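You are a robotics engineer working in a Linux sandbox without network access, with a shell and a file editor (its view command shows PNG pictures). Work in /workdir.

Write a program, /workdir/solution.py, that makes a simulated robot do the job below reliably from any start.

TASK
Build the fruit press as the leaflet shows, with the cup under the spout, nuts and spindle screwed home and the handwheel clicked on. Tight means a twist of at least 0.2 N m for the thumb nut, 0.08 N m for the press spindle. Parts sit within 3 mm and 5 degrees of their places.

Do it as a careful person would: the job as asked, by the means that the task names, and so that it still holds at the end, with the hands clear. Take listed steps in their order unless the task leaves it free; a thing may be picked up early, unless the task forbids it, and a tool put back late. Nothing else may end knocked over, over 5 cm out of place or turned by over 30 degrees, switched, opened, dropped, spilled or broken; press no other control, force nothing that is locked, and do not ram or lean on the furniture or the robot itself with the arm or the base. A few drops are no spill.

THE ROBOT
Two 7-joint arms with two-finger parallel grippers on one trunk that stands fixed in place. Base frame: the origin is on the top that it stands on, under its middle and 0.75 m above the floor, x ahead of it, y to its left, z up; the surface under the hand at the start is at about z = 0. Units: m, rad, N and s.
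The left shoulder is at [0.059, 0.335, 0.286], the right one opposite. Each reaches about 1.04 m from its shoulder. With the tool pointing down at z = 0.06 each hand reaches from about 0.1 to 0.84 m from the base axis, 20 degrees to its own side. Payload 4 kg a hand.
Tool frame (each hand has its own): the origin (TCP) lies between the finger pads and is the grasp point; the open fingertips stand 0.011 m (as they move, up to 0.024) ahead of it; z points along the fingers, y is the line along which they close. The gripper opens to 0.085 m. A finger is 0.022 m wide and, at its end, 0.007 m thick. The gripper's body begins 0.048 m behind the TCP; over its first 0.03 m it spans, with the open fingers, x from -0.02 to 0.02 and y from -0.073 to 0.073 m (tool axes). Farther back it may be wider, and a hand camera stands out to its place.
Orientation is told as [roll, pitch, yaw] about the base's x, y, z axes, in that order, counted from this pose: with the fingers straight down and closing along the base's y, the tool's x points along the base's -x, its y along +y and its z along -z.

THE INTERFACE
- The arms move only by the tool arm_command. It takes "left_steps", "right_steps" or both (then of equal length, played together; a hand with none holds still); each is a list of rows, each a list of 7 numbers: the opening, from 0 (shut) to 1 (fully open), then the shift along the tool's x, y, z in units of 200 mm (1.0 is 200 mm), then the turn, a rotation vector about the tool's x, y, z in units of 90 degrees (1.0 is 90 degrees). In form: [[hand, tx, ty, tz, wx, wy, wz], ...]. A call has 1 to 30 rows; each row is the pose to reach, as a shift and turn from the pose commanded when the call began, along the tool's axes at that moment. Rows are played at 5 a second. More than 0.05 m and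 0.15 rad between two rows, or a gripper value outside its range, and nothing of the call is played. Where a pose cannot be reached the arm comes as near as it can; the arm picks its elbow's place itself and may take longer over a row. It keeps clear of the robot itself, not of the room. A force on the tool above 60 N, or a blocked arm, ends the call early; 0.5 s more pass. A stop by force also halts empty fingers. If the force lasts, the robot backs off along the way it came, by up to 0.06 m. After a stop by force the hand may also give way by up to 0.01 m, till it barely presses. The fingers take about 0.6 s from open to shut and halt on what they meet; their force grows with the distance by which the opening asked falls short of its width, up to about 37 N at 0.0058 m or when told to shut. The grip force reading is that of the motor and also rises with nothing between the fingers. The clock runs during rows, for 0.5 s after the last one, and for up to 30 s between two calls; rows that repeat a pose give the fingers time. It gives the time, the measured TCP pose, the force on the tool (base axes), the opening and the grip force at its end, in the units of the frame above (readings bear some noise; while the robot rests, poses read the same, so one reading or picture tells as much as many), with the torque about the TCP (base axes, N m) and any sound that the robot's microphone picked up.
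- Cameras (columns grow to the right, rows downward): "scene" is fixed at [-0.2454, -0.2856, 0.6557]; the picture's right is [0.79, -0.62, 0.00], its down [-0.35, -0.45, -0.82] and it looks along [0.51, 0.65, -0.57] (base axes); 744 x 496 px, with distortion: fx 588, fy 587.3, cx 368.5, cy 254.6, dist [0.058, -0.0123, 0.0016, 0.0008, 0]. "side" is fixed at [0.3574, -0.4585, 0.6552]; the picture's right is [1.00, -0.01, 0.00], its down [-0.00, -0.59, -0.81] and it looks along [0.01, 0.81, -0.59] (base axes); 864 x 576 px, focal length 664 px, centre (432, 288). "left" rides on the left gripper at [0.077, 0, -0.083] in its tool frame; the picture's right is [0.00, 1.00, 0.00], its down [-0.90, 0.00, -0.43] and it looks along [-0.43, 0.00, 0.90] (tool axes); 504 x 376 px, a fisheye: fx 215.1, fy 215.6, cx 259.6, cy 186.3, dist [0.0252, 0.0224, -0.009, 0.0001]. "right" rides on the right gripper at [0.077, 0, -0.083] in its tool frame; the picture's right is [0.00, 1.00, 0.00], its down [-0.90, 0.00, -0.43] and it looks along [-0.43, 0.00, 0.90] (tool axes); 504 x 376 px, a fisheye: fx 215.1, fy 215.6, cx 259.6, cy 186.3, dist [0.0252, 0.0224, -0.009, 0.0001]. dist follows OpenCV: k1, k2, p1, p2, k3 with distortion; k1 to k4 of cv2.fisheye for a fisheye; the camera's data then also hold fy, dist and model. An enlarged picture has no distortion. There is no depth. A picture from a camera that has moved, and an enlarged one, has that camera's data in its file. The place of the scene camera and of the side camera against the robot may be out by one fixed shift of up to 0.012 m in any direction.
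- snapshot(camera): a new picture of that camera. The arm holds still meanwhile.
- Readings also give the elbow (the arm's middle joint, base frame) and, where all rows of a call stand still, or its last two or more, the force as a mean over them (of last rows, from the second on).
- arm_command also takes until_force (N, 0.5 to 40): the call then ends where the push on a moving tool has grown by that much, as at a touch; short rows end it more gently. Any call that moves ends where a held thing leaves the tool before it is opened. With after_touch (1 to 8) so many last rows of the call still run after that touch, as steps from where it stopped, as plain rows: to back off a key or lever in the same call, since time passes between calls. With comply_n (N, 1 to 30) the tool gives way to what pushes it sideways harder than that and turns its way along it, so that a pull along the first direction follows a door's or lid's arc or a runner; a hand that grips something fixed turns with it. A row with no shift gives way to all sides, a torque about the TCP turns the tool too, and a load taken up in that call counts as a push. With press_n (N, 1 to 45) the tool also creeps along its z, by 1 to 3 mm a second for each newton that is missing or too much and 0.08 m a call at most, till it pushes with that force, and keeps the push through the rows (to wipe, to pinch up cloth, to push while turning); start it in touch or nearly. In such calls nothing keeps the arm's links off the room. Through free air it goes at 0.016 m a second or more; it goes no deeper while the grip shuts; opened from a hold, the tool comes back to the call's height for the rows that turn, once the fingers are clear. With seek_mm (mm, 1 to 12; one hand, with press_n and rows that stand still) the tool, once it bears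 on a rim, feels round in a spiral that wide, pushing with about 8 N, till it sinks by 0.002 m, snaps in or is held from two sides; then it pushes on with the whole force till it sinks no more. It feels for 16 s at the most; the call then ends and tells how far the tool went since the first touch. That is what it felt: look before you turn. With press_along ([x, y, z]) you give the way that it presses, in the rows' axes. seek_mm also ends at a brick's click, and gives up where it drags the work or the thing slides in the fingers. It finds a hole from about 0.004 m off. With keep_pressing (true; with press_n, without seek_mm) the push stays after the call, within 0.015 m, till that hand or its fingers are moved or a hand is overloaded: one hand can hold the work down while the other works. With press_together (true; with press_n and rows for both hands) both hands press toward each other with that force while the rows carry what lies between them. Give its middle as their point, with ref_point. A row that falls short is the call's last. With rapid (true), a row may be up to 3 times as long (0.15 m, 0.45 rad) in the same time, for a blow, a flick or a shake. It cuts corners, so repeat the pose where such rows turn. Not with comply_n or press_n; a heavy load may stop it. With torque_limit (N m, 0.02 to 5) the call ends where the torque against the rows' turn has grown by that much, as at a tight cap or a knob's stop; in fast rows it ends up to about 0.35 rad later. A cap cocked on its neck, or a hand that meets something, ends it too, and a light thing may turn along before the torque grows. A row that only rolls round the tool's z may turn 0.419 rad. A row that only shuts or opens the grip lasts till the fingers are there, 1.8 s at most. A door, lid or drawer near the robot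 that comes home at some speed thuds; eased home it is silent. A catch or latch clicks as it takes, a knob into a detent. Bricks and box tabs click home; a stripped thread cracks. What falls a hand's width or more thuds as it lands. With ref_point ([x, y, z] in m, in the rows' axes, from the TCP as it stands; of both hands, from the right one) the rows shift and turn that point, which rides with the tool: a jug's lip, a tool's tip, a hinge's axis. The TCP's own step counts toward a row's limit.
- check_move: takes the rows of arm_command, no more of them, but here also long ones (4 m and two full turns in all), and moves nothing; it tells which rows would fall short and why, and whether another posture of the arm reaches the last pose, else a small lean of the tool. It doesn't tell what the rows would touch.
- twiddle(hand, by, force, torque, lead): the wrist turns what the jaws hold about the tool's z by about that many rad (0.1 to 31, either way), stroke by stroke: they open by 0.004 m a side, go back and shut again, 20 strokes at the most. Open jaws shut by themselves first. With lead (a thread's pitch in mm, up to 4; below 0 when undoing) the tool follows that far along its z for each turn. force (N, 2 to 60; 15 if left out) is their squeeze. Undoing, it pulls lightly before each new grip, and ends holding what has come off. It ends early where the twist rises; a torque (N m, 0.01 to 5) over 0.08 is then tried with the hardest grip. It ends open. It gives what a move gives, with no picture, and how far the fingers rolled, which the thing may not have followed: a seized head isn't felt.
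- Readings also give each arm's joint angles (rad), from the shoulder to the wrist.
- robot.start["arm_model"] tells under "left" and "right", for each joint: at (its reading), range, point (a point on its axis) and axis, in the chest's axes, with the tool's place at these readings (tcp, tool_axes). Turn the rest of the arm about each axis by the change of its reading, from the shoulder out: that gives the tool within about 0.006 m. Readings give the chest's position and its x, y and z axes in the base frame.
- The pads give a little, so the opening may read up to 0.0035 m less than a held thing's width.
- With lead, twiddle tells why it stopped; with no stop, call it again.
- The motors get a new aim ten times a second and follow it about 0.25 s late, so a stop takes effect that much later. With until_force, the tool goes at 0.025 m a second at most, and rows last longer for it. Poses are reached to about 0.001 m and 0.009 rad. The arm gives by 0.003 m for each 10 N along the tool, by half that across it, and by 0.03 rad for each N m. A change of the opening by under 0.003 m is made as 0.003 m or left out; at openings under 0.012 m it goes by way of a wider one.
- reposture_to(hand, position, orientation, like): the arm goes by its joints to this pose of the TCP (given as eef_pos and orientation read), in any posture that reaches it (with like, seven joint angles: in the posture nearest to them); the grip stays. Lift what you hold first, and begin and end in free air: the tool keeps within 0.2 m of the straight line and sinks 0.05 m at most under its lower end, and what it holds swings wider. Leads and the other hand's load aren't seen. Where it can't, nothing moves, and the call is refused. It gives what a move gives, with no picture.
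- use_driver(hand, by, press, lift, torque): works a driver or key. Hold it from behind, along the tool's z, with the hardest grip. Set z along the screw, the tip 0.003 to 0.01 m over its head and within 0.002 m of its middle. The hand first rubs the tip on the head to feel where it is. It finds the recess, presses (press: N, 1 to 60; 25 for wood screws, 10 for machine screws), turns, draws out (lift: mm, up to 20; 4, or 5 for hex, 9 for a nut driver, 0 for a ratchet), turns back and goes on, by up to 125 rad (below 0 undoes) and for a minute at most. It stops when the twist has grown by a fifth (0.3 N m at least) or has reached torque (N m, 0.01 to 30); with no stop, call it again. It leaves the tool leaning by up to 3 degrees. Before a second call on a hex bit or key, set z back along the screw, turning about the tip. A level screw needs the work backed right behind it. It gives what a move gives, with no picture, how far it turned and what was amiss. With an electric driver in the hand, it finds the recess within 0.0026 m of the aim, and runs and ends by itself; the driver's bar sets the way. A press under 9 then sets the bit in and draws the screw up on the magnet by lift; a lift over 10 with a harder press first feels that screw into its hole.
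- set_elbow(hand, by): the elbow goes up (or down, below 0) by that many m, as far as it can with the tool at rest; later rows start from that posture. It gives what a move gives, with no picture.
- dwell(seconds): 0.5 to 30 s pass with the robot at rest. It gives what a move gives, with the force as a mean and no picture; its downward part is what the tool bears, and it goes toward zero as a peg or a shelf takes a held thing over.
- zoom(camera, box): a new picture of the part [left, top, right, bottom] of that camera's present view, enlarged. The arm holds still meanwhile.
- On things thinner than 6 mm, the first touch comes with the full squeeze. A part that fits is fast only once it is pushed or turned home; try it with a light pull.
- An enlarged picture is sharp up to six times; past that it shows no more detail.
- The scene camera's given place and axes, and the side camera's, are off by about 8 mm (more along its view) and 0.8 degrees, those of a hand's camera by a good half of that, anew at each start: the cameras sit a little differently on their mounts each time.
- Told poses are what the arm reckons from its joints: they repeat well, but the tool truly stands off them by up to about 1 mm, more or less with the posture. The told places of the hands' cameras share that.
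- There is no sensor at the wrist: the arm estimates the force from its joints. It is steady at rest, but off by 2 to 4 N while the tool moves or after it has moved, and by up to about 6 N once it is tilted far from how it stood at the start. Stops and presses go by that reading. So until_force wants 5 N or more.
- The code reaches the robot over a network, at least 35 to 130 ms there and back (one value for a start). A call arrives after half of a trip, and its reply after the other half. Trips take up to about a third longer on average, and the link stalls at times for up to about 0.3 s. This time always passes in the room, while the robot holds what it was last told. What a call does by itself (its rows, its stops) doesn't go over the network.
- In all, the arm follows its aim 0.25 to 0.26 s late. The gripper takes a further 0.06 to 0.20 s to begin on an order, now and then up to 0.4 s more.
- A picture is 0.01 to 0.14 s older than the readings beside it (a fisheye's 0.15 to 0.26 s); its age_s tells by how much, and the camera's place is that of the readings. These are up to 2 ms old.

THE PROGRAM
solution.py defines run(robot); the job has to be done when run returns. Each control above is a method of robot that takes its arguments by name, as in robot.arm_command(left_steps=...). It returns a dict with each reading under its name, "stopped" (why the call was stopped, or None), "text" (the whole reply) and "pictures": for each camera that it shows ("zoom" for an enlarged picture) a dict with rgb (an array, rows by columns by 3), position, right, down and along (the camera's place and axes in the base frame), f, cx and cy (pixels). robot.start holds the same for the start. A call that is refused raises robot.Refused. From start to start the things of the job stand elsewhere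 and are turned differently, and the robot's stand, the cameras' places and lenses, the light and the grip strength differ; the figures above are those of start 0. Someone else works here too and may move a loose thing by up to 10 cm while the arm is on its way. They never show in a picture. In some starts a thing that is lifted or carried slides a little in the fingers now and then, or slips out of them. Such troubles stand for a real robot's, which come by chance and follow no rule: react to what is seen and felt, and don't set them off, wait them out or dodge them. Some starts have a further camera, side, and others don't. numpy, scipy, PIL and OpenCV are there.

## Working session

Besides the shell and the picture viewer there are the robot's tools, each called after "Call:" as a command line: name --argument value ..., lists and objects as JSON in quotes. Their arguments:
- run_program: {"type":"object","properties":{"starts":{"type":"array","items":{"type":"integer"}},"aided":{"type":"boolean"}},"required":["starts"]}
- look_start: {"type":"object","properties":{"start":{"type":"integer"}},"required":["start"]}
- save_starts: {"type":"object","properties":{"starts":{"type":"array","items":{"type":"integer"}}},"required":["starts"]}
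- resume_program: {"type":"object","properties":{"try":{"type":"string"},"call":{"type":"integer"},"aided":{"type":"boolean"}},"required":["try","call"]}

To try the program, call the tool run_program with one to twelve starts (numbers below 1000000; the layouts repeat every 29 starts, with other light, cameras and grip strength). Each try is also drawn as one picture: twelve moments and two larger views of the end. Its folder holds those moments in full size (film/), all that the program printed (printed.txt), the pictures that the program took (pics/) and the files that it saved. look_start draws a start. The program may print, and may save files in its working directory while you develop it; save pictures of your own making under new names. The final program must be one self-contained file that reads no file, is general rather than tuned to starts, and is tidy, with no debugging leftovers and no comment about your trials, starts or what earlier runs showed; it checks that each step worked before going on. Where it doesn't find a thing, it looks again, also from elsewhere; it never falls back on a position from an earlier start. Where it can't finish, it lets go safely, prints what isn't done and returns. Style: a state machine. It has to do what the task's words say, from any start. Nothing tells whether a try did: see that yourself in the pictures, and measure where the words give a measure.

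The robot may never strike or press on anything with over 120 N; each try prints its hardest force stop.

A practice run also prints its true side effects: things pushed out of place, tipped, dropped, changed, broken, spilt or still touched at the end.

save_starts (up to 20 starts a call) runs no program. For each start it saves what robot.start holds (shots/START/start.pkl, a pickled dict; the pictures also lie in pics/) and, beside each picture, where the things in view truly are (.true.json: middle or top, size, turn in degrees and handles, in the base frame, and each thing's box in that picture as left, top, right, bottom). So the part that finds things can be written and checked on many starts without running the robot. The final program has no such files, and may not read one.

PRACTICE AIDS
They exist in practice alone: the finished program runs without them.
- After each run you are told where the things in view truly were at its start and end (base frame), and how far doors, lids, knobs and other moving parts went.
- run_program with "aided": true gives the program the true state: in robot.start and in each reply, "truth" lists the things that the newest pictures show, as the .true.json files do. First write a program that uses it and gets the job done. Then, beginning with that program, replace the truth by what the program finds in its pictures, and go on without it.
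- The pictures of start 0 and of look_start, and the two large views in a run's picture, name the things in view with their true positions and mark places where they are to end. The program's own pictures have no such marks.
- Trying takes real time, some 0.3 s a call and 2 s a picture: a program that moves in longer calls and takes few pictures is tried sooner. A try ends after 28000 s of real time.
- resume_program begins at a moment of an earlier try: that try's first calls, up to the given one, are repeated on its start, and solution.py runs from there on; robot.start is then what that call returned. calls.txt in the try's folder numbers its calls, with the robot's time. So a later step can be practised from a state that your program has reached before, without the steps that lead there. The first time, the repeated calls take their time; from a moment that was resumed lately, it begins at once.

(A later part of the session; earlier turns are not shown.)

```bash
cd /workdir; cat src/e_space.py src/f_parts.py
```

```text
# ----------------------------------------------------------------------------------- free space

MAP_ORIGIN, MAP_CELL, MAP_SIZE = np.array([-160.0, -900.0]), 2.5, (400, 780)
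MAST = np.array([0, 0, 90.0]), np.array([-210, 0, 900.0])
CLAMP = Shape().rod(52, 0, 80).prism(rectangle(-120, 72, -32, 32), 0, 108)
COLUMNS = Shape().rod(45, 0, 330, SHOULDERS["left"][:2]).rod(45, 0, 330, SHOULDERS["right"][:2])


def cells_of(points):
    """Row and column of the map's cell under each point."""
    cells = np.rint((points[..., :2] - MAP_ORIGIN) / MAP_CELL).astype(int)
    return cells[..., 0].clip(0, MAP_SIZE[0] - 1), cells[..., 1].clip(0, MAP_SIZE[1] - 1)


def height_map(things):
    """The height of the highest solid over each cell."""
    heights = np.zeros(MAP_SIZE, np.float32)
    solids = [apply(pose, vertices) for shape, pose in things for vertices, _ in shape.solids]
    for vertices in sorted(solids, key=lambda solid: solid[:, 2].max()):
        hull = cv2.convexHull(np.column_stack(cells_of(vertices)[::-1]).astype(np.int32))
        cv2.fillConvexPoly(heights, hull, float(vertices[:, 2].max()))
    return heights


def hand_skin(gap):
    return np.r_[gripper_shape(float(round(gap))).skin, CAMERA_BODY.skin]


def links(side, joints):
    """The arm's column, upper arm, forearm and wrist, each as two ends and a radius."""
    elbow, wrist, tool = forward(side, joints)
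    shoulder = SHOULDERS[side]
    return [(shoulder * (1, 1, 0), shoulder, 52), (shoulder, elbow, 60), (elbow, wrist, 56), (wrist, apply(tool, (0, 0, -150)), 48)]


class Space:
    """The room that one arm has: among the things on the table, the walls, the mast and the other arm."""

    LAYER, CEILING, AMPLE = 4.0, 360.0, 60.0

    def __init__(self, heights, corner, postures):
        self.corner, self.postures = corner, postures
        layers, taken, beside = [], None, None
        for z in np.arange(0, self.CEILING, self.LAYER):
            if taken is None or (taken != (heights > z + 1)).any():
                taken = heights > z + 1
                beside = cv2.distanceTransform(np.uint8(~taken), cv2.DIST_L2, 5)
                beside = np.uint8(np.clip(beside - 0.5, 0, self.AMPLE / MAP_CELL) * MAP_CELL)
            layers.append(np.minimum(beside, layers[-1] + np.uint8(self.LAYER)) if layers else beside)
        self.field = np.array(layers)

    def distances(self, points):
        """From each point to the nearest thing or wall."""
        layer = (points[..., 2] / self.LAYER).astype(int).clip(0, len(self.field) - 1)
        found = self.field[(layer, *cells_of(points))].astype(float)
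        return np.minimum(found, (self.corner - points[..., :2]).min(-1))

    def around(self, points):
        """The room around a body; below zero by how much of it is inside something."""
        distances = self.distances(points)
        return distances.min() - 0.2 * (distances <= 0).sum()

    def for_posture(self, side, joints, skin):
        """The room around an arm whose hand has this skin."""
        own, other = links(side, joints), [link for name in SHOULDERS if name != side for link in links(name, self.postures[name])]
        points = apply(forward(side, joints)[2], skin)
        rooms = [self.around(points), 3 * points[:, 2].min() + 12]
        spine = np.concatenate([np.linspace(a, b, 7) for a, b, _ in own[1:]])
        radii = np.repeat([radius for _, _, radius in own[1:]], 7)
        rooms.append((self.corner - spine[1:, :2] - radii[1:, None]).min())
        rooms.append((self.distances(spine[7:]) - radii[7:]).min() + 25)
        for a, b, radius in [*other, (*MAST, 25)]:
            rooms.append((distance_to_segment(spine, a, b) - radii).min() - radius)
        for a, b, radius in [*other, (*MAST, 25), *own[:2]]:
            rooms.append(distance_to_segment(points[::9], a, b).min() - radius)
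        return min(rooms)

    def reach(self, side, tool, skin):
        """The posture with most room and ease for a tool pose, and that room; None if there is none."""
        options = []
        for swivel in (0, 20, -20, 40, -40):
            joints = posture(side, tool, swivel)
            if joints is not None:
                options.append((joints, self.for_posture(side, joints, skin)))
                if not swivel and options[0][1] > 8 and strain(joints) < 1:
                    break
        return max(options, key=lambda option: min(option[1], 15) - strain(option[0]), default=None)

    def passable(self, side, start, end, skin, margin):
        """Whether the way between two postures has the margin, or near its ends at least the room that they have."""
        count = int(norm((end - start) * (700, 600, 400, 500, 300, 330, 130)) / 14) + 2
        ends = [self.for_posture(side, joints, skin) - 1 for joints in (start, end)]
        for k in np.random.default_rng(0).permutation(count - 1) + 1:
            needed = min(margin, ends[0] + 1.5 * (k - 1), ends[1] + 1.5 * (count - k - 1))
            if self.for_posture(side, start + (end - start) * k / count, skin) < needed:
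                return False
        return True

    def routes(self, side, start, end, skin):
        """Ways from one posture to another, short and roomy ones first: a straight rise, then postures to swing through.

        The last posture may lie straight above the end.
        """
        @functools.lru_cache(maxsize=None)
        def room(joints):
            return self.for_posture(side, np.array(joints), skin)

        def stations(joints):
            tool, swivel = forward(side, joints)[2], swivel_of(side, joints)
            found = [(0, [joints])]
            for height in (50, 100, 160, 230):
                lifted = posture(side, raised(tool, height), swivel)
                if lifted is None or abs(lifted - found[-1][1][0]).max() > 0.7:
                    break
                found.append((height, [lifted]))
            found = [(height, path) for height, path in found if not height or room(tuple(path[0])) > 3]
            drawn_up = [np.r_[joints[0], lean, 0, bend, 0, wrist, joints[6]] for lean, bend, wrist in ((0.15, 1.25, 1.74), (0.3, 0.7, 1.6))]
            return found + [(height, [*path, high]) for height, path in found for high in drawn_up]

        @functools.lru_cache(maxsize=None)
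        def clear(a, b, margin):
            return self.passable(side, np.array(a), np.array(b), skin, margin)

        found = [(rise, [*up, *down[::-1]], (rise + drop) / 400) for rise, up in stations(start) for drop, down in stations(end)]
        found.sort(key=lambda way: way[2] + abs(np.diff(way[1], axis=0)).max(1).sum() + 0.4 * len(way[1]))
        for margin in (28, 12, 3):
            for rise, path, _ in found:
                stops = [*map(tuple, path)]
                if all(room(stop) > margin for stop in stops[1:-1]) and all(clear(a, b, margin) for a, b in zip(stops, stops[1:])):
                    yield rise, path[1:]


def strain(joints):
    """A cost for joints near their limits, an elbow that is swung out, and a stretched elbow or wrist."""
    slack = np.array([0.45, 0.2, 0.3, 0.2, 0.3, 0.2, 0.6])
    near_limits = (np.clip(1 - (JOINT_LIMITS - abs(joints)) / slack, 0, None) ** 2).sum()
    return 6 * near_limits + 3 * abs(joints[2]) + 16 * max(0.5 - joints[3], 0) + 6 * max(0.35 - abs(joints[5]), 0)


# ---------------------------------------------------------------------------------------- parts


@dataclass(eq=False)
class Pinch:
    """Where the pads meet a part: they close along the y axis of the place, and their tips pass it by up to reach."""

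    place: np.ndarray
    width: float
    play: float
    reach: float
    cost: float = 0.0

    @property
    def opening(self):
        return min(self.width + 2 * self.play, FULL_OPENING)

    def grip(self, pitch, depth):
        """The tool's pose in the part's frame."""
        return self.place @ pointing(0, pitch) @ shift(z=depth - fingertip(self.width))


@dataclass(eq=False)
class Kind:
    """A sort of thing: its shape, how often it repeats itself round its z axis, how it can lie and be held."""

    name: str
    shape: Shape
    symmetry: int
    rests: list
    pinches: list = field(default_factory=list)
    reversible: bool = False
    lookalikes: list = field(default_factory=list)

    def turns(self):
        """The changes of pose that leave it as it is."""
        ends = [np.eye(4), shift(z=2 * self.shape.centre[2]) @ OVERTURNED][:1 + self.reversible]
        return [end @ turn("z", 360 * k / self.symmetry) for end in ends for k in range(self.symmetry)]

    @functools.lru_cache(maxsize=None)
    def admits(self, pinch, pitch, depth):
        """Whether the open hand is clear of it in a grip."""
        return self.shape.distances(apply(pinch.grip(pitch, depth), hand_skin(pinch.opening))).min() > -0.5

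    def resting(self, rest):
        """The pose on the table with the middle over the origin."""
        pose = rest @ shift(*-self.shape.centre)
        return raised(pose, -apply(pose, self.shape.vertices)[:, 2].min())


ROUND = 24
UPRIGHT, ON_FACE, ON_SIDE, OVERTURNED = np.eye(4), turn("x", 90), turn("y", 90), turn("y", 180)
SPOUT_UP = turn("y", -60)  # Let go like this, the pan settles upright.
STAND = Kind("stand", stand_shape(), 1, [UPRIGHT], lookalikes=[turn("z", 180)])
LEAFLET = Kind("leaflet", leaflet_shape(), 1, [UPRIGHT])
RACK = Kind("rack", rack_shape(False), 2, [UPRIGHT])
FULL_RACK = Kind("rack", rack_shape(True), 2, [UPRIGHT])
HOLDER = Kind("holder", holder_shape(), ROUND, [UPRIGHT])
CUP = Kind("cup", cup_shape(), ROUND, [UPRIGHT, ON_SIDE, OVERTURNED], [Pinch(shift(z=21), 42, 9, 7)],
           lookalikes=[shift(z=38.6) @ OVERTURNED])
PAN = Kind("pan", pan_shape(), 1, [UPRIGHT, OVERTURNED, SPOUT_UP],
           [*(Pinch(turn("z", azimuth) @ flat(60.6, 0, yaw, 18), 3.5, 2, 6.5) for azimuth in (180, 120, -120, 60, -60) for yaw in (90, -90)),
            *(Pinch(flat(77, 0, yaw, 7) @ OVERTURNED, 23.6, 6, 6, cost=6) for yaw in (0, 180))],
           lookalikes=[turn("z", azimuth) for azimuth in range(60, 360, 60)])
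STAVE = Kind("stave", stave_shape(), 2, [UPRIGHT, ON_FACE, ON_SIDE],
             [Pinch(shift(z=60), 8, 7, 8), Pinch(flat(0, 0, 90, 60), 36, 6, 8, cost=3), Pinch(flat(0, 0, 90, 40), 36, 5, 6, cost=8),
              Pinch(shift(z=35) @ ON_FACE, 70, 5, 6, cost=10)],
             reversible=True)
HOOP = Kind("hoop", hoop_shape(), 6, [UPRIGHT, OVERTURNED, ON_FACE],
            [Pinch(turn("z", 30) @ flat(42.5, 0, yaw, z), 12, 5, 4.5, cost) for z, cost in ((13, 0), (6, 6)) for yaw in (90, -90)],
            lookalikes=[shift(z=16) @ OVERTURNED])
PLUNGER = Kind("plunger", plunger_shape(), ROUND, [UPRIGHT, turn("y", 111)], [Pinch(shift(z=68), 18, 8, 7)])
YOKE = Kind("yoke", yoke_shape(), 2, [UPRIGHT, OVERTURNED, ON_FACE, ON_SIDE],
            [*(Pinch(shift(x, 0, 10), 30, 8, 7, cost=abs(x) / 6) for x in (0, 35, -35)),
             *(Pinch(shift(x, 0, 8) @ ON_FACE, 16, 8, 7, cost=6) for x in (30, -30))])
NUT = Kind("nut", nut_shape(), ROUND, [UPRIGHT, OVERTURNED, ON_SIDE], [Pinch(shift(z=10.5), 27.6, 8, 7.5)],
           lookalikes=[shift(z=16) @ OVERTURNED])
SPINDLE = Kind("spindle", spindle_shape(), ROUND, [ON_SIDE],
               [Pinch(shift(z=33.5), 28, 8, 5.5), *(Pinch(shift(z=27) @ turn("x", roll), 54, 6, 6, cost=8) for roll in (90, -90))],
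               lookalikes=[shift(z=67) @ OVERTURNED])
WHEEL = Kind("handwheel", wheel_shape(), ROUND, [UPRIGHT, OVERTURNED, ON_SIDE], [Pinch(shift(z=9), 55, 9, 6)],
             lookalikes=[shift(z=18) @ OVERTURNED])


@dataclass(eq=False)
class Thing:
    """A thing on the table, or in its place on another one."""

    kind: Kind
    pose: np.ndarray
    on: "Thing" = None

    @property
    def body(self):
        return self.kind.shape, self.pose

    @property
    def middle(self):
        return apply(self.pose, self.kind.shape.centre)

    @property
    def bottom(self):
        return apply(self.pose, self.kind.shape.vertices)[:, 2].min()

    @property
    def top(self):
        return apply(self.pose, self.kind.shape.vertices)[:, 2].max()

    def rides_on(self, other):
        return self.on is not None and (self.on is other or self.on.rides_on(other))

    def distance_from(self, pose):
        """How far (mm and degrees) it is from a pose, or from the nearest one that looks the same."""
        shifted = norm(self.middle - apply(pose, self.kind.shape.centre))
        if self.kind.symmetry == ROUND:
            return shifted, min(angle_between((self.pose @ same)[:3, 2], pose[:3, 2]) for same in self.kind.turns[::ROUND])
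        return shifted, np.degrees(min(norm(untwist(inv(pose) @ self.pose @ same)[3:]) for same in self.kind.turns))

    def is_at(self, pose, millimetres, degrees):
        return bool(np.less(self.distance_from(pose), (millimetres, degrees)).all())

    def sits_at(self, pose, perch=0.0):
        """Whether it stands in a place or up to its perch above it; heights are seen less well than the rest."""
        height = self.middle[2] - apply(pose, self.kind.shape.centre)[2]
        return -6 < height < perch + 4.5 and self.is_at(raised(pose, height), 2.8, 4.5)


@dataclass(eq=False)
class Step:
    """One step of the leaflet: a part's place on a base thing, and how it gets there.

    The part is let down from the hover height, after a look at the base within the focus radius. One
    that has to be screwed or pressed home first comes to rest by its perch above the place. One whose
    grip would get in the way is let go by its drop above it.
    """

    name: str
    kind: Kind
    base: Kind
    place: np.ndarray
    hover: float
    focus: float
    perch: float = 0.0
    lead: float = 0.0
    torque: float = 0.0
    drop: float = 0.0
    part: Thing = None
    done: bool = False
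    attempts: int = 0
    daring: int = 0
    failures: list = field(default_factory=list)


def leaflet_steps():
    """The staves by the posts come first, while they can be held by their edges."""
    slots = [turn("z", azimuth) @ flat(STAVE_RADIUS, 0, 90, 4) for azimuth in (90, -90, 150, -150, 30, -30)]
    return [
        Step("cup", CUP, STAND, shift(SEAT_X, 0, 14), 10, 70),
        Step("pan", PAN, STAND, shift(z=PLATFORM), 14, 100),
        *(Step(f"stave {number}", STAVE, PAN, slot, 22, 55) for number, slot in enumerate(slots, 1)),
        Step("hoop", HOOP, PAN, shift(z=61), 19, 85, drop=5.5),
        Step("plunger", PLUNGER, HOOP, shift(z=-45), 68, 75),
        Step("yoke", YOKE, STAND, flat(0, 0, 90, POST_TOP), 42, 130),
        *(Step(f"thumb nut {number}", NUT, YOKE, shift(x, 0, 16), 28, 70, 8.4, 1.25, 0.3) for number, x in ((1, POST_Y), (2, -POST_Y))),
        Step("spindle", SPINDLE, YOKE, shift(z=-5.5), 36, 70, 12.2, 3.0, 0.15),
        Step("handwheel", WHEEL, YOKE, shift(z=36), 22, 90, 2.8),
    ]
```

```bash
cd /workdir; cat src/g_search.py src/h_plan.py
```

```text
# --------------------------------------------------------------------------------------- search

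COARSE, FINE = (6, 4, 3, 2, 1.5, 1, 0.7), (3, 2, 1.5, 1, 0.7)
ANYHOW, ON_TABLE, LOOSE = (6, 6, 6, 10, 10, 10), (8, 8, 0.5, 0.1, 0.1, 6), (3, 3, 2, 3, 3, 3)
LEVEL, STEADY, SEATED = (5, 5, 0.5, 0.1, 0.1, 4), (1.5, 1.5, 0.1, 0.03, 0.03, 1), (3, 3, 0.8, 3, 3, 3)
IN_HAND = (1.5, 1.5, 0.5, 0.8, 0.8, 2.5)
FAINT, CONVINCING, PLAIN = 0.42, 0.55, 0.8


def grid(middle, radius, step):
    """Points on a level disc."""
    ticks = np.arange(-radius, radius + step / 2, step)
    offsets = np.stack(np.meshgrid(ticks, ticks, 0.0), -1).reshape(-1, 3)
    return middle + offsets[norm(offsets, axis=1) <= radius]


def tint_around(shape, views, places, known=()):
    """The share of a shape's tint in the pictures about each place; where known bodies explain it, it counts less."""
    total, count = np.zeros((2, len(places)))
    for view in views:
        pixels = view.project(places)
        shown = view.inside(pixels, 0)
        if shown.any():
            size = int(min(1.2 * shape.radius * view.scale_at(places[shown].mean(0)), 400)) + 1
            columns, rows = np.int32(pixels[shown]).T
            total[shown] += cv2.blur(view.tinted(*shape.tints) * (1 - 0.7 * view.silhouette(known)), (size, size))[rows, columns]
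            count[shown] += 1
    return total / np.maximum(count, 1)


def tint_share(shape, pose, views, others):
    """How much of what the views show of a shape has its tint."""
    points, tinted = apply(pose, shape.inner), []
    for view in views:
        shown = points[view.shows(points) & ~hidden(points, view.eye, [view.gripper, *others])]
        tinted.extend(view.tinted(*shape.tints)[tuple(np.int32(view.project(shown)).T[::-1])])
    return (sum(tinted) + 1.5) / (len(tinted) + 3)


def judge(kind, pose, views, doubt, reaches, others, plane=np.eye(4)):
    """Fits a thing to the views; returns how well they show it by its edges and its tint, and its pose.

    Grey things mirror other tints. An underside has few edges, and so has to fit better.
    """
    shape = kind.shape
    views = [view for view in views if view.shows(apply(pose, shape.inner)).sum() > 10]
    if not views:
        return 0.0, pose
    pose, share = fit(shape, pose, views, doubt, reaches, others, plane)
    tinted = tint_share(shape, pose, views, others) / (0.5 if "grey" in shape.tints else 0.75)
    return share * np.sqrt(min(tinted, 1)) - 0.06 * (pose[2, 2] < -0.5 and not kind.reversible), pose


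def exposure(shape, pose, views, others):
    """How much of a shape the views have in sight."""
    points = apply(pose, shape.edges[::3, :3])
    return np.any([view.shows(points) & ~hidden(points, view.eye, [view.gripper, *others]) for view in views], 0).mean()


def crowding(shape, pose, views, others):
    """How much of what the views show right round a shape is neither the table nor a known thing."""
    strange = []
    for view in views:
        if view.shows(apply(pose, shape.centre)):
            gaps = cv2.distanceTransform(np.uint8(~view.silhouette([(shape, pose)])), cv2.DIST_L2, 3) / view.scale_at(pose[:3, 3])
            strange.extend(~view.tinted("wood", "oak")[(abs(gaps - 7) < 3) & ~view.silhouette([view.gripper, *others])])
    return sum(strange) / max(len(strange), 1)


def likely_poses(shape, views, places, attitudes, slack, apart, most=6):
    """The few places and attitudes, no two alike, at which the views best show a shape's edges."""
    if not len(places):
        return []
    attitudes, shortlist, found = np.array(attitudes), [], []
    for k, support in enumerate(edge_support(shape, views, places, attitudes @ shift(*-shape.centre), slack)):
        shortlist += [(support[at], k, at) for at in np.argsort(-support)[:20 + 2000 // len(attitudes)] if support[at] > 0.4]
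    for _, k, at in sorted(shortlist, reverse=True):
        if all(norm(places[at] - place) > apart or (attitudes[k] * attitude).sum() < 2 + 2 * np.cos(np.radians(25)) for place, attitude in found):
            found.append((places[at], attitudes[k]))
            if len(found) == most:
                break
    return [shift(*place) @ attitude @ shift(*-shape.centre) for place, attitude in found]


def poses_near(kind, pose, views, plane, spread):
    """Likely poses of a thing that has shifted by up to the spread and turned a little within a plane."""
    axes, shape = frame(axes=plane[:3, :3]), kind.shape
    spins = kind.symmetry == ROUND and abs(pose[:3, 2] @ plane[:3, 2]) > 0.99
    angles = [0] if spins else np.linspace(-24, 24, 2 * int(shape.radius / 6) + 3)
    attitudes = [axes @ turn("z", angle) @ axes.T @ frame(axes=pose[:3, :3]) for angle in angles]
    step = 1 + spread / 42
    return likely_poses(shape, views, apply(pose, shape.centre) + apply(axes, grid(0, spread, step)), attitudes, 0.9 * step, 2.7 * step)


def slack_for(shape):
    """How coarsely (mm) the table may be searched for a shape."""
    return float(np.clip(shape.radius / 18, 2.2, 9))


def on_map(view, image, z):
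    """A picture, as it falls on the map's cells at a height; 0 outside it."""
    lens = np.array([[view.focal, 0, view.middle[0]], [0, view.focal, view.middle[1]], [0, 0, 1]])
    cells = np.array([[0, MAP_CELL, MAP_ORIGIN[0]], [MAP_CELL, 0, MAP_ORIGIN[1]], [0, 0, z], [0, 0, 1]])
    return cv2.warpPerspective(np.uint8(image), lens @ inv(view.camera)[:3] @ cells, MAP_SIZE[::-1], flags=cv2.INTER_NEAREST | cv2.WARP_INVERSE_MAP)


class Table:
    """What is known of the table: the things on it, its walls, and the heights of whatever else stands there."""

    ROBOT_ROWS, TALLEST = int((140 - MAP_ORIGIN[0]) / MAP_CELL), 160

    def __init__(self):
        self.things, self.lost, self.refuted = [], [], []
        self.corner, self.wood = np.zeros(2), np.zeros(MAP_SIZE, int)
        self.clutter = np.full(MAP_SIZE, 260, np.float32)
        self.clutter[:self.ROBOT_ROWS] = 0

    def all(self, kind):
        return [thing for thing in self.things if thing.kind is kind]

    def around(self, thing, pose):
        """The other bodies that are near a thing, if it stands at a pose with all that it carries."""
        change, middle = pose @ inv(thing.pose), apply(pose, thing.kind.shape.centre)
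        others = [Thing(other.kind, change @ other.pose) if other.rides_on(thing) else other for other in self.things if other is not thing]
        near = [other.body for other in others if norm((other.middle - middle)[:2]) < other.kind.shape.radius + thing.kind.shape.radius + 60]
        return [*near, (CLAMP, shift()), (COLUMNS, shift())]

    def move(self, thing, pose):
        change = pose @ inv(thing.pose)
        for other in self.things:
            if other is thing or other.rides_on(thing):
                other.pose = change @ other.pose

    def put(self, thing, pose, on=None):
        self.lost.remove(thing)
        self.things.append(thing)
        thing.pose, thing.on = pose, on

    def lose(self, thing):
        self.things.remove(thing)
        self.lost.append(thing)
        thing.on = None

    def refute(self, thing):
        self.refuted.append(Thing(thing.kind, thing.pose))

    def heights(self, without=()):
        return np.maximum(self.clutter, height_map([(CLAMP, shift()), *(thing.body for thing in self.things if thing not in without)]))

    def find_walls(self, views):
        """The walls stand where the wood ends, ahead and on the left."""
        self.wood += sum(np.array([0, -1, 1])[on_map(view, 1 + view.tinted("wood"), 0)] for view in views)
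        cells = np.argwhere(cv2.morphologyEx(np.uint8(self.wood > 0), cv2.MORPH_OPEN, np.ones((15, 15))))
        if len(cells):
            self.corner = MAP_ORIGIN + MAP_CELL * cells.max(0) - 5

    def find_leaflets(self, views):
        """A leaflet stands where no view shows wood within its footprint, and some show wood before and beside it."""
        bare = functools.reduce(np.maximum, (on_map(view, view.tinted("wood"), 0) for view in views))
        pattern = np.ones((50, 190), np.float32)
        pattern[10:, 10:-10] = -0.7
        scores = cv2.filter2D(np.float32(bare), -1, pattern / (pattern > 0).sum(), anchor=(95, 10), borderType=cv2.BORDER_CONSTANT)
        scores[cells_of(self.corner - 120)[0]:] = 0
        while scores.max() > 0.55:
            row, column = np.unravel_index(scores.argmax(), MAP_SIZE)
            scores[:, max(column - 170, 0):column + 170] = 0
            self.things.append(Thing(LEAFLET, shift(*MAP_ORIGIN + MAP_CELL * np.array([row - 1, column]))))

    def map_clutter(self, views):
        """Keeps as clutter the space through which no view sees the table or a known thing."""
        beyond, bodies = np.ones(MAP_SIZE, bool), [thing.body for thing in self.things]
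        beyond[tuple(slice(cell) for cell in cells_of(self.corner - 10))] = False
        verdicts = []
        for view in views:
            pixels = np.stack(np.meshgrid(*map(np.arange, view.rgb.shape[1::-1])), -1)
            rays = np.dstack([(pixels - view.middle) / view.focal, np.ones(pixels.shape[:2])]) @ view.camera[:3, :3].T
            ground = view.eye - rays * view.eye[2] / rays[..., 2:]
            clear = view.tinted("wood") | beyond[cells_of(ground)] | ndimage.maximum_filter(view.silhouette(bodies), 15)
            verdicts.append((1 + clear) * ~view.silhouette([view.gripper]))
        self.clutter[:] = 0
        for z in range(10, self.TALLEST + 1, 10):
            taken = functools.reduce(np.maximum, (on_map(view, verdict, z) for view, verdict in zip(views, verdicts))) == 1
            self.clutter[cv2.morphologyEx(np.uint8(taken), cv2.MORPH_OPEN, np.ones((3, 3))) > 0] = z + 10 if z < self.TALLEST else 2 * z
        self.clutter[:self.ROBOT_ROWS] = 0

    def match(self, thing, views, doubt, reaches, plane=np.eye(4), spread=21.0, lookalikes=False):
        """How well the views show a thing at or near its known pose, and where."""
        def rate(pose, reaches):
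            return judge(thing.kind, pose, views, doubt, reaches, self.around(thing, pose), plane)

        def better(match, rivals, toll):
            """A rival has to be better by a margin, and by a toll for each mm and degree that it is farther off."""
            return max([match, *rivals], key=lambda rival: rival[0] - 0.04 * (rival is not match) - toll * sum(thing.distance_from(rival[1])))

        match = rate(thing.pose, reaches)
        if match[0] < PLAIN:
            match = better(match, [rate(pose, FINE) for pose in poses_near(thing.kind, thing.pose, views, plane, spread)], 0.17 / spread)
        return better(match, [rate(match[1] @ change, COARSE) for change in thing.kind.lookalikes if lookalikes], 0)

    def rate(self, thing, poses, views, doubt, slack):
        """Pairs of merit and pose for some guesses at where a lost thing is."""
        found, reaches = [], [reach for reach in (14, 8, 5, 3, 2) if reach < 2.5 * slack]
        for pose in poses:
            others = self.around(thing, pose)
            merit, pose = judge(thing.kind, pose, views, doubt, reaches, others)
            points = apply(pose, thing.kind.shape.inner)
            buried = np.any([points[:, 2] < -2, *(shape.distances(apply(inv(at), points)) < -2 for shape, at in others)], 0).mean()
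            merit *= min(exposure(thing.kind.shape, pose, views, others) / 0.7, 1)
            found.append((merit - buried - 0.35 * crowding(thing.kind.shape, pose, views, others), pose))
        return found

    def search_table(self, thing, rests, views, middle, radius):
        """Where a thing may lie on the table within a radius."""
        kind, shape, found = thing.kind, thing.kind.shape, []
        slack, taken = slack_for(shape), height_map([other.body for other in self.things])
        for rest in rests:
            lying = kind.resting(rest)
            places = grid(np.r_[middle[:2], apply(lying, shape.centre)[2]], radius, 1.3 * slack)
            places = places[(taken[cells_of(places)] == 0) & (places[:, :2] < self.corner - 15).all(1)]
            fill = (height_map([(shape, lying)])[cells_of(grid(0, 0.68 * shape.radius, 2))] > 0).mean()
            places = places[tint_around(shape, views, places) > 0.45 * fill]
            period = 360 / kind.symmetry if abs(rest[2, 2]) > 0.99 else 360
            yaws = np.linspace(0, period, int(np.radians(period) * shape.radius / (2.4 * slack)) + 1, endpoint=False)
            poses = likely_poses(shape, views, places, [turn("z", yaw) @ rest for yaw in yaws], slack, 7 * slack)
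            found += self.rate(thing, poses, views, ON_TABLE, slack)
        return found

    def search_scans(self, thing, rests, scans):
        """Where a thing may lie on the table; a match counts by how well the other lookouts bear it out."""
        shape, found = thing.kind.shape, []
        matches = [match for views in scans for match in self.search_table(thing, rests, views, (340, views[0].eye[1]), 420)]
        for merit, pose in sorted(matches, key=itemgetter(0), reverse=True)[:12]:
            others = self.around(thing, pose)
            merits = [self.rate(thing, [pose], views, ON_TABLE, slack_for(shape))[0][0] for views in scans if exposure(shape, pose, views, others) > 0.7]
            found.append(((merit + np.median(merits + [merit / 2] * (len(merits) < 2))) / 2, pose))
        return found

    def search_above(self, thing, views, middle, radius):
        """Where a thing may lie, in any attitude, on or against other things within a radius."""
        kind, shape = thing.kind, thing.kind.shape
        slack = float(np.clip(shape.radius / 12, 2.4, 8))
        places = np.concatenate([grid(np.r_[middle[:2], z], radius, 1.4 * slack) for z in np.arange(4, 230, 1.4 * slack)])
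        tops = ndimage.maximum_filter(self.heights(), int(2 * shape.radius / MAP_CELL))[cells_of(places)]
        places = places[(tops > 0) & (places[:, 2] < tops + 0.7 * shape.radius)]
        attitudes = [attitude for attitude in attitudes_of(np.degrees(2.6 * slack / shape.radius), 360 / kind.symmetry)
                     if attitude[2, 2] > -0.1 or not kind.reversible]
        tints = tint_around(shape, views, places, [other.body for other in self.things if other.kind.shape.tints == shape.tints])
        best = np.argsort(-tints)[:int(1e7 / len(attitudes))]
        places = places[best[tints[best] > 0.1]]
        return self.rate(thing, likely_poses(shape, views, places, attitudes, slack, 3 * slack, 20), views, ANYHOW, slack)

    def trust(self, thing, match):
        """A match counts for less far from both the stand and the thing's last place, and each time that it was refuted."""
        merit, pose = match
        remote = sum(max(min(norm((pose - known.pose)[:2, 3]) for known in (thing, stand)) - 400, 0) for stand in self.all(STAND))
        return merit - remote / 1500 - 0.12 * sum(other.kind is thing.kind and other.is_at(pose, 8, 20) for other in self.refuted)

    def adopt(self, thing, matches):
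        """Gives a lost thing the pose of its best match, if that convinces; returns whether it does."""
        best = max(matches, key=lambda match: self.trust(thing, match), default=None)
        if not best or self.trust(thing, best) < CONVINCING:
            return False
        self.put(thing, best[1])
        blots, count = ndimage.label(self.clutter)
        covered = ndimage.mean(ndimage.maximum_filter(height_map([thing.body]) > 0, 21), blots, range(count + 1))
        self.clutter[(covered > 0.7)[blots]] = 0
        return True

    def find(self, thing, views, middle, radius):
        """Looks for a lost thing in some views of one place."""
        matches = self.search_table(thing, thing.kind.rests, views, middle, radius) + self.rate(thing, [thing.pose], views, LOOSE, 3)
        if all(self.trust(thing, match) < PLAIN for match in matches):
            matches += self.search_above(thing, views, middle, radius)
        return self.adopt(thing, matches)

    def review(self, views, middle):
        """Checks the things in sight about a place, fixtures first and then from the top down.

        A fixture that has moved takes along what it carries. Staves that the hoop binds need no check.
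        """
        near = [thing for thing in self.things if norm((thing.middle - middle)[:2]) < 130 + thing.kind.shape.radius / 2]
        for thing in sorted(near, key=lambda thing: (bool(thing.kind.pinches), -thing.bottom)):
            others, fixture = self.around(thing, thing.pose), not thing.kind.pinches
            bound = thing.kind is STAVE and any(hoop.on and hoop.on is thing.on for hoop in self.all(HOOP))
            in_sight = 0 if bound or thing.kind is LEAFLET else exposure(*thing.body, views, others)
            if in_sight < 0.35:
                continue
            match = self.match(thing, views, LEVEL if fixture else LOOSE, COARSE, spread=110 if fixture else 4)
            if match[0] < PLAIN and not fixture:
                leaning = [judge(thing.kind, thing.pose @ turn(axis, lean), views, LOOSE, COARSE, others) for axis in "xy" for lean in (10, -10)]
                match = max([match, *(rival for rival in leaning if rival[0] > match[0] + 0.15)], key=itemgetter(0))
            merit, pose = self.trust(thing, match), match[1]
            if merit > FAINT and thing.is_at(pose, 8, max(7, 300 / thing.kind.shape.radius)):
                continue
            if fixture:
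                self.move(thing, pose if merit > CONVINCING else thing.pose)
            elif merit > PLAIN:
                thing.pose, thing.on = pose, None
            elif in_sight > 0.7 or not thing.on:
                self.refute(thing)
                self.lose(thing)


# ------------------------------------------------------------------------------------- planning


@dataclass(eq=False)
class Transfer:
    """How one hand takes a part from a source pose to a goal pose; the grip is the tool's pose in the part's frame."""

    cost: float
    side: str
    pinch: Pinch
    grip: np.ndarray
    source: np.ndarray
    goal: np.ndarray
    final: bool = True


class Planner:
    """Chooses hand and grip for a part, with the other arm parked.

    The map errs on the safe side; with daring (mm) the hand may feel its way into that much of it to take the part.
    """

    PITCHES, STEEPEST, BACK_OFF = range(-144, 145, 12), 64, 30.0
    EASY, DEAREST = 24.0, 60.0

    def __init__(self, table, part, failures=(), daring=0):
        self.table, self.kind, self.source, self.failures, self.daring = table, part.kind, part.pose, failures, daring
        self.space = Space(table.heights(without=[part]), table.corner, dict.fromkeys(SHOULDERS, PARKED))
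        self.costs = {}

    def alike(self, pose):
        """The poses that look the same; those of a round part begin with its y axis level."""
        if self.kind.symmetry == ROUND and abs(pose[2, 2]) < 0.99:
            pose = pose @ turn("z", np.degrees(np.arctan2(pose[2, 1], pose[2, 0])))
        return [pose @ same for same in self.kind.turns]

    def takes(self, pinch, pitch, poses):
        """The poses in which this grip comes from above, with what its lean costs and how deep the fingers may go."""
        found = []
        for pose in poses:
            lean = (pose @ pinch.place @ pointing(0, pitch))[2]
            height = lean[3] - Thing(self.kind, pose).bottom
            if -lean[2] > np.cos(np.radians(self.STEEPEST if height < 100 else 88)) and abs(lean[1]) < 0.6:
                room = height - 11 * abs(lean[0]) - (pinch.opening / 2 + 8) * abs(lean[1]) - 2
                depth = min(pinch.reach, room / -lean[2])
                if depth > -6:
                    found.append((np.arccos(min(-lean[2], 1)) ** 2 * 8 + 12 * abs(lean[1]) + (pinch.reach - depth) / 4, depth, pose))
        return [take for take in found if take[0] < min(cost for cost, _, _ in found) + 1.5]

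    def effort(self, side, tool, opening, daring=0):
        """What it costs an arm to bring its hand to a pose from above."""
        key = side, opening, tool.round(1).tobytes()
        if key not in self.costs:
            skin, cost = hand_skin(opening), 0.0
            for pose, grace in ((tool, daring), (raised(tool @ shift(z=-self.BACK_OFF), 70), 0)):
                found = self.space.around(apply(pose, skin)) + grace > -3 and self.space.reach(side, pose, skin)
                if not found or found[1] + grace < -3:
                    cost = np.inf
                    break
                cost += 0.7 * strain(found[0]) + 0.15 * abs(found[0][6]) + max(10 - found[1] - grace, 0) ** 2 / 8
            self.costs[key] = cost
        return self.costs[key]

    def direct(self, source, goal):
        """The best transfer between two poses, or None."""
        ends, grips, best = (self.alike(source), self.alike(goal)), [], None
        for pinch in self.kind.pinches:
            for pitch in self.PITCHES:
                takes = [self.takes(pinch, pitch, poses) for poses in ends]
                depth = min((depth for end in takes for _, depth, _ in end), default=0)
                if all(takes) and self.kind.admits(pinch, pitch, round(depth)):
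                    grip = pinch.grip(pitch, depth)
                    sight = (takes[1][0][2] @ grip)[2, :3] @ CAMERA_MOUNT[:3, 3] / norm(CAMERA_MOUNT[:3, 3])
                    cost = pinch.cost + sum(min(take[0] for take in end) for end in takes) + 8 * max(0.7 - sight, 0)
                    grips.append((cost, pinch, grip, takes))
        for least, pinch, grip, takes in sorted(grips, key=itemgetter(0)):
            for side in SHOULDERS:
                cost, poses = least + 4 * sum(failed.side == side and failed.pinch is pinch for failed in self.failures), []
                for end, daring in zip(takes, (self.daring * (source is self.source), 0)):
                    if cost < (best.cost if best else self.DEAREST):
                        effort, pose = min(((self.effort(side, pose @ grip, pinch.opening, daring), pose) for _, _, pose in end), key=itemgetter(0))
                        cost, poses = cost + effort, [*poses, pose]
                if cost < (best.cost if best else self.DEAREST):
                    best = Transfer(cost, side, pinch, grip, *poses)
        return best

    def best(self, goal):
        """A direct transfer, unless one by way of the table is much easier; without a goal, one to a free spot."""
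        if goal is None:
            return self.away()
        direct = self.direct(self.source, goal)
        if direct and direct.cost < self.EASY:
            return direct
        return min(filter(None, (direct, self.relay(goal))), key=lambda transfer: transfer.cost, default=None)

    def free_spots(self, near, beyond=0):
        """Places on the table with room around them, beyond a distance from a point, near ones first."""
        points = grid(np.r_[near[:2], 0], 450, 15)
        points = points[(points[:, 0] > 170) & (norm(points[:, :2] - near[:2], axis=1) >= beyond)]
        rooms = cv2.distanceTransform(np.uint8(self.space.field[0] > 0), cv2.DIST_L2, 5)[cells_of(points)] * MAP_CELL
        rooms = np.minimum(rooms, (self.table.corner - points[:, :2]).min(1) - 60) - self.kind.shape.radius
        spots = []
        for k in np.argsort(norm(points[:, :2] - near[:2], axis=1) - 5 * rooms.clip(None, 60)):
            if rooms[k] > 12 and all(norm(points[k] - spot) > 90 for spot in spots):
                spots.append(points[k])
        return spots[:8]

    def stops(self, spot):
        """The poses in which the part may rest at a spot."""
        for rest in self.kind.rests:
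            level = abs(rest[2, 2]) > 0.99
            for yaw in np.arange(0, 360 / self.kind.symmetry if level else 360, 30 if level else 45):
                yield flat(*spot[:2], yaw) @ self.kind.resting(rest)

    def aside(self, transfer, hold, near):
        """Where a part that is in the hand can be put down, or None."""
        skin, options = hand_skin(transfer.pinch.opening), []
        for spot in self.free_spots(near):
            for pose in (pose for stop in self.stops(spot) for pose in self.alike(stop)):
                tool = pose @ inv(hold)
                if -tool[2, 2] > np.cos(np.radians(self.STEEPEST + 8)) and apply(tool, skin)[:, 2].min() > 0:
                    options.append((self.effort(transfer.side, tool, transfer.pinch.opening) + 8 * (1 + tool[2, 2]), pose))
            if any(cost < self.EASY for cost, _ in options):
                break
        cost, pose = min(options, key=itemgetter(0), default=(np.inf, None))
        return pose if cost < self.DEAREST else None

    def away(self):
        """A transfer to the nearest other free spot that will do, or None."""
        for spot in self.free_spots(self.source[:3, 3], beyond=120):
            options = [option for option in (self.direct(self.source, stop) for stop in self.stops(spot)) if option]
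            if options:
                return replace(min(options, key=lambda option: option.cost), final=False)
        return None

    def onward(self, stop, spot, goal):
        """What it costs to go on from a stop: to the goal, failing that to a rest nearer to upright than the source."""
        second, nearer = self.direct(stop, goal), self.source[2, 2] + 0.5
        if second or stop[2, 2] > nearer:
            return second.cost if second else self.DEAREST
        return 2 * self.DEAREST if any(self.direct(stop, later) for later in self.stops(spot) if later[2, 2] > nearer) else np.inf

    def relay(self, goal):
        """The first of several transfers by way of the table, or None."""
        options = []
        for spot in self.free_spots((self.source[:3, 3] + goal[:3, 3]) / 2):
            for stop in self.stops(spot):
                onward = self.onward(stop, spot, goal)
                first = onward < np.inf and self.direct(self.source, stop)
                if first:
                    options.append(replace(first, cost=first.cost + onward + 3, final=False))
            if any(option.cost < self.EASY + 6 for option in options):
                break
        return min(options, key=lambda option: option.cost, default=None)
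```

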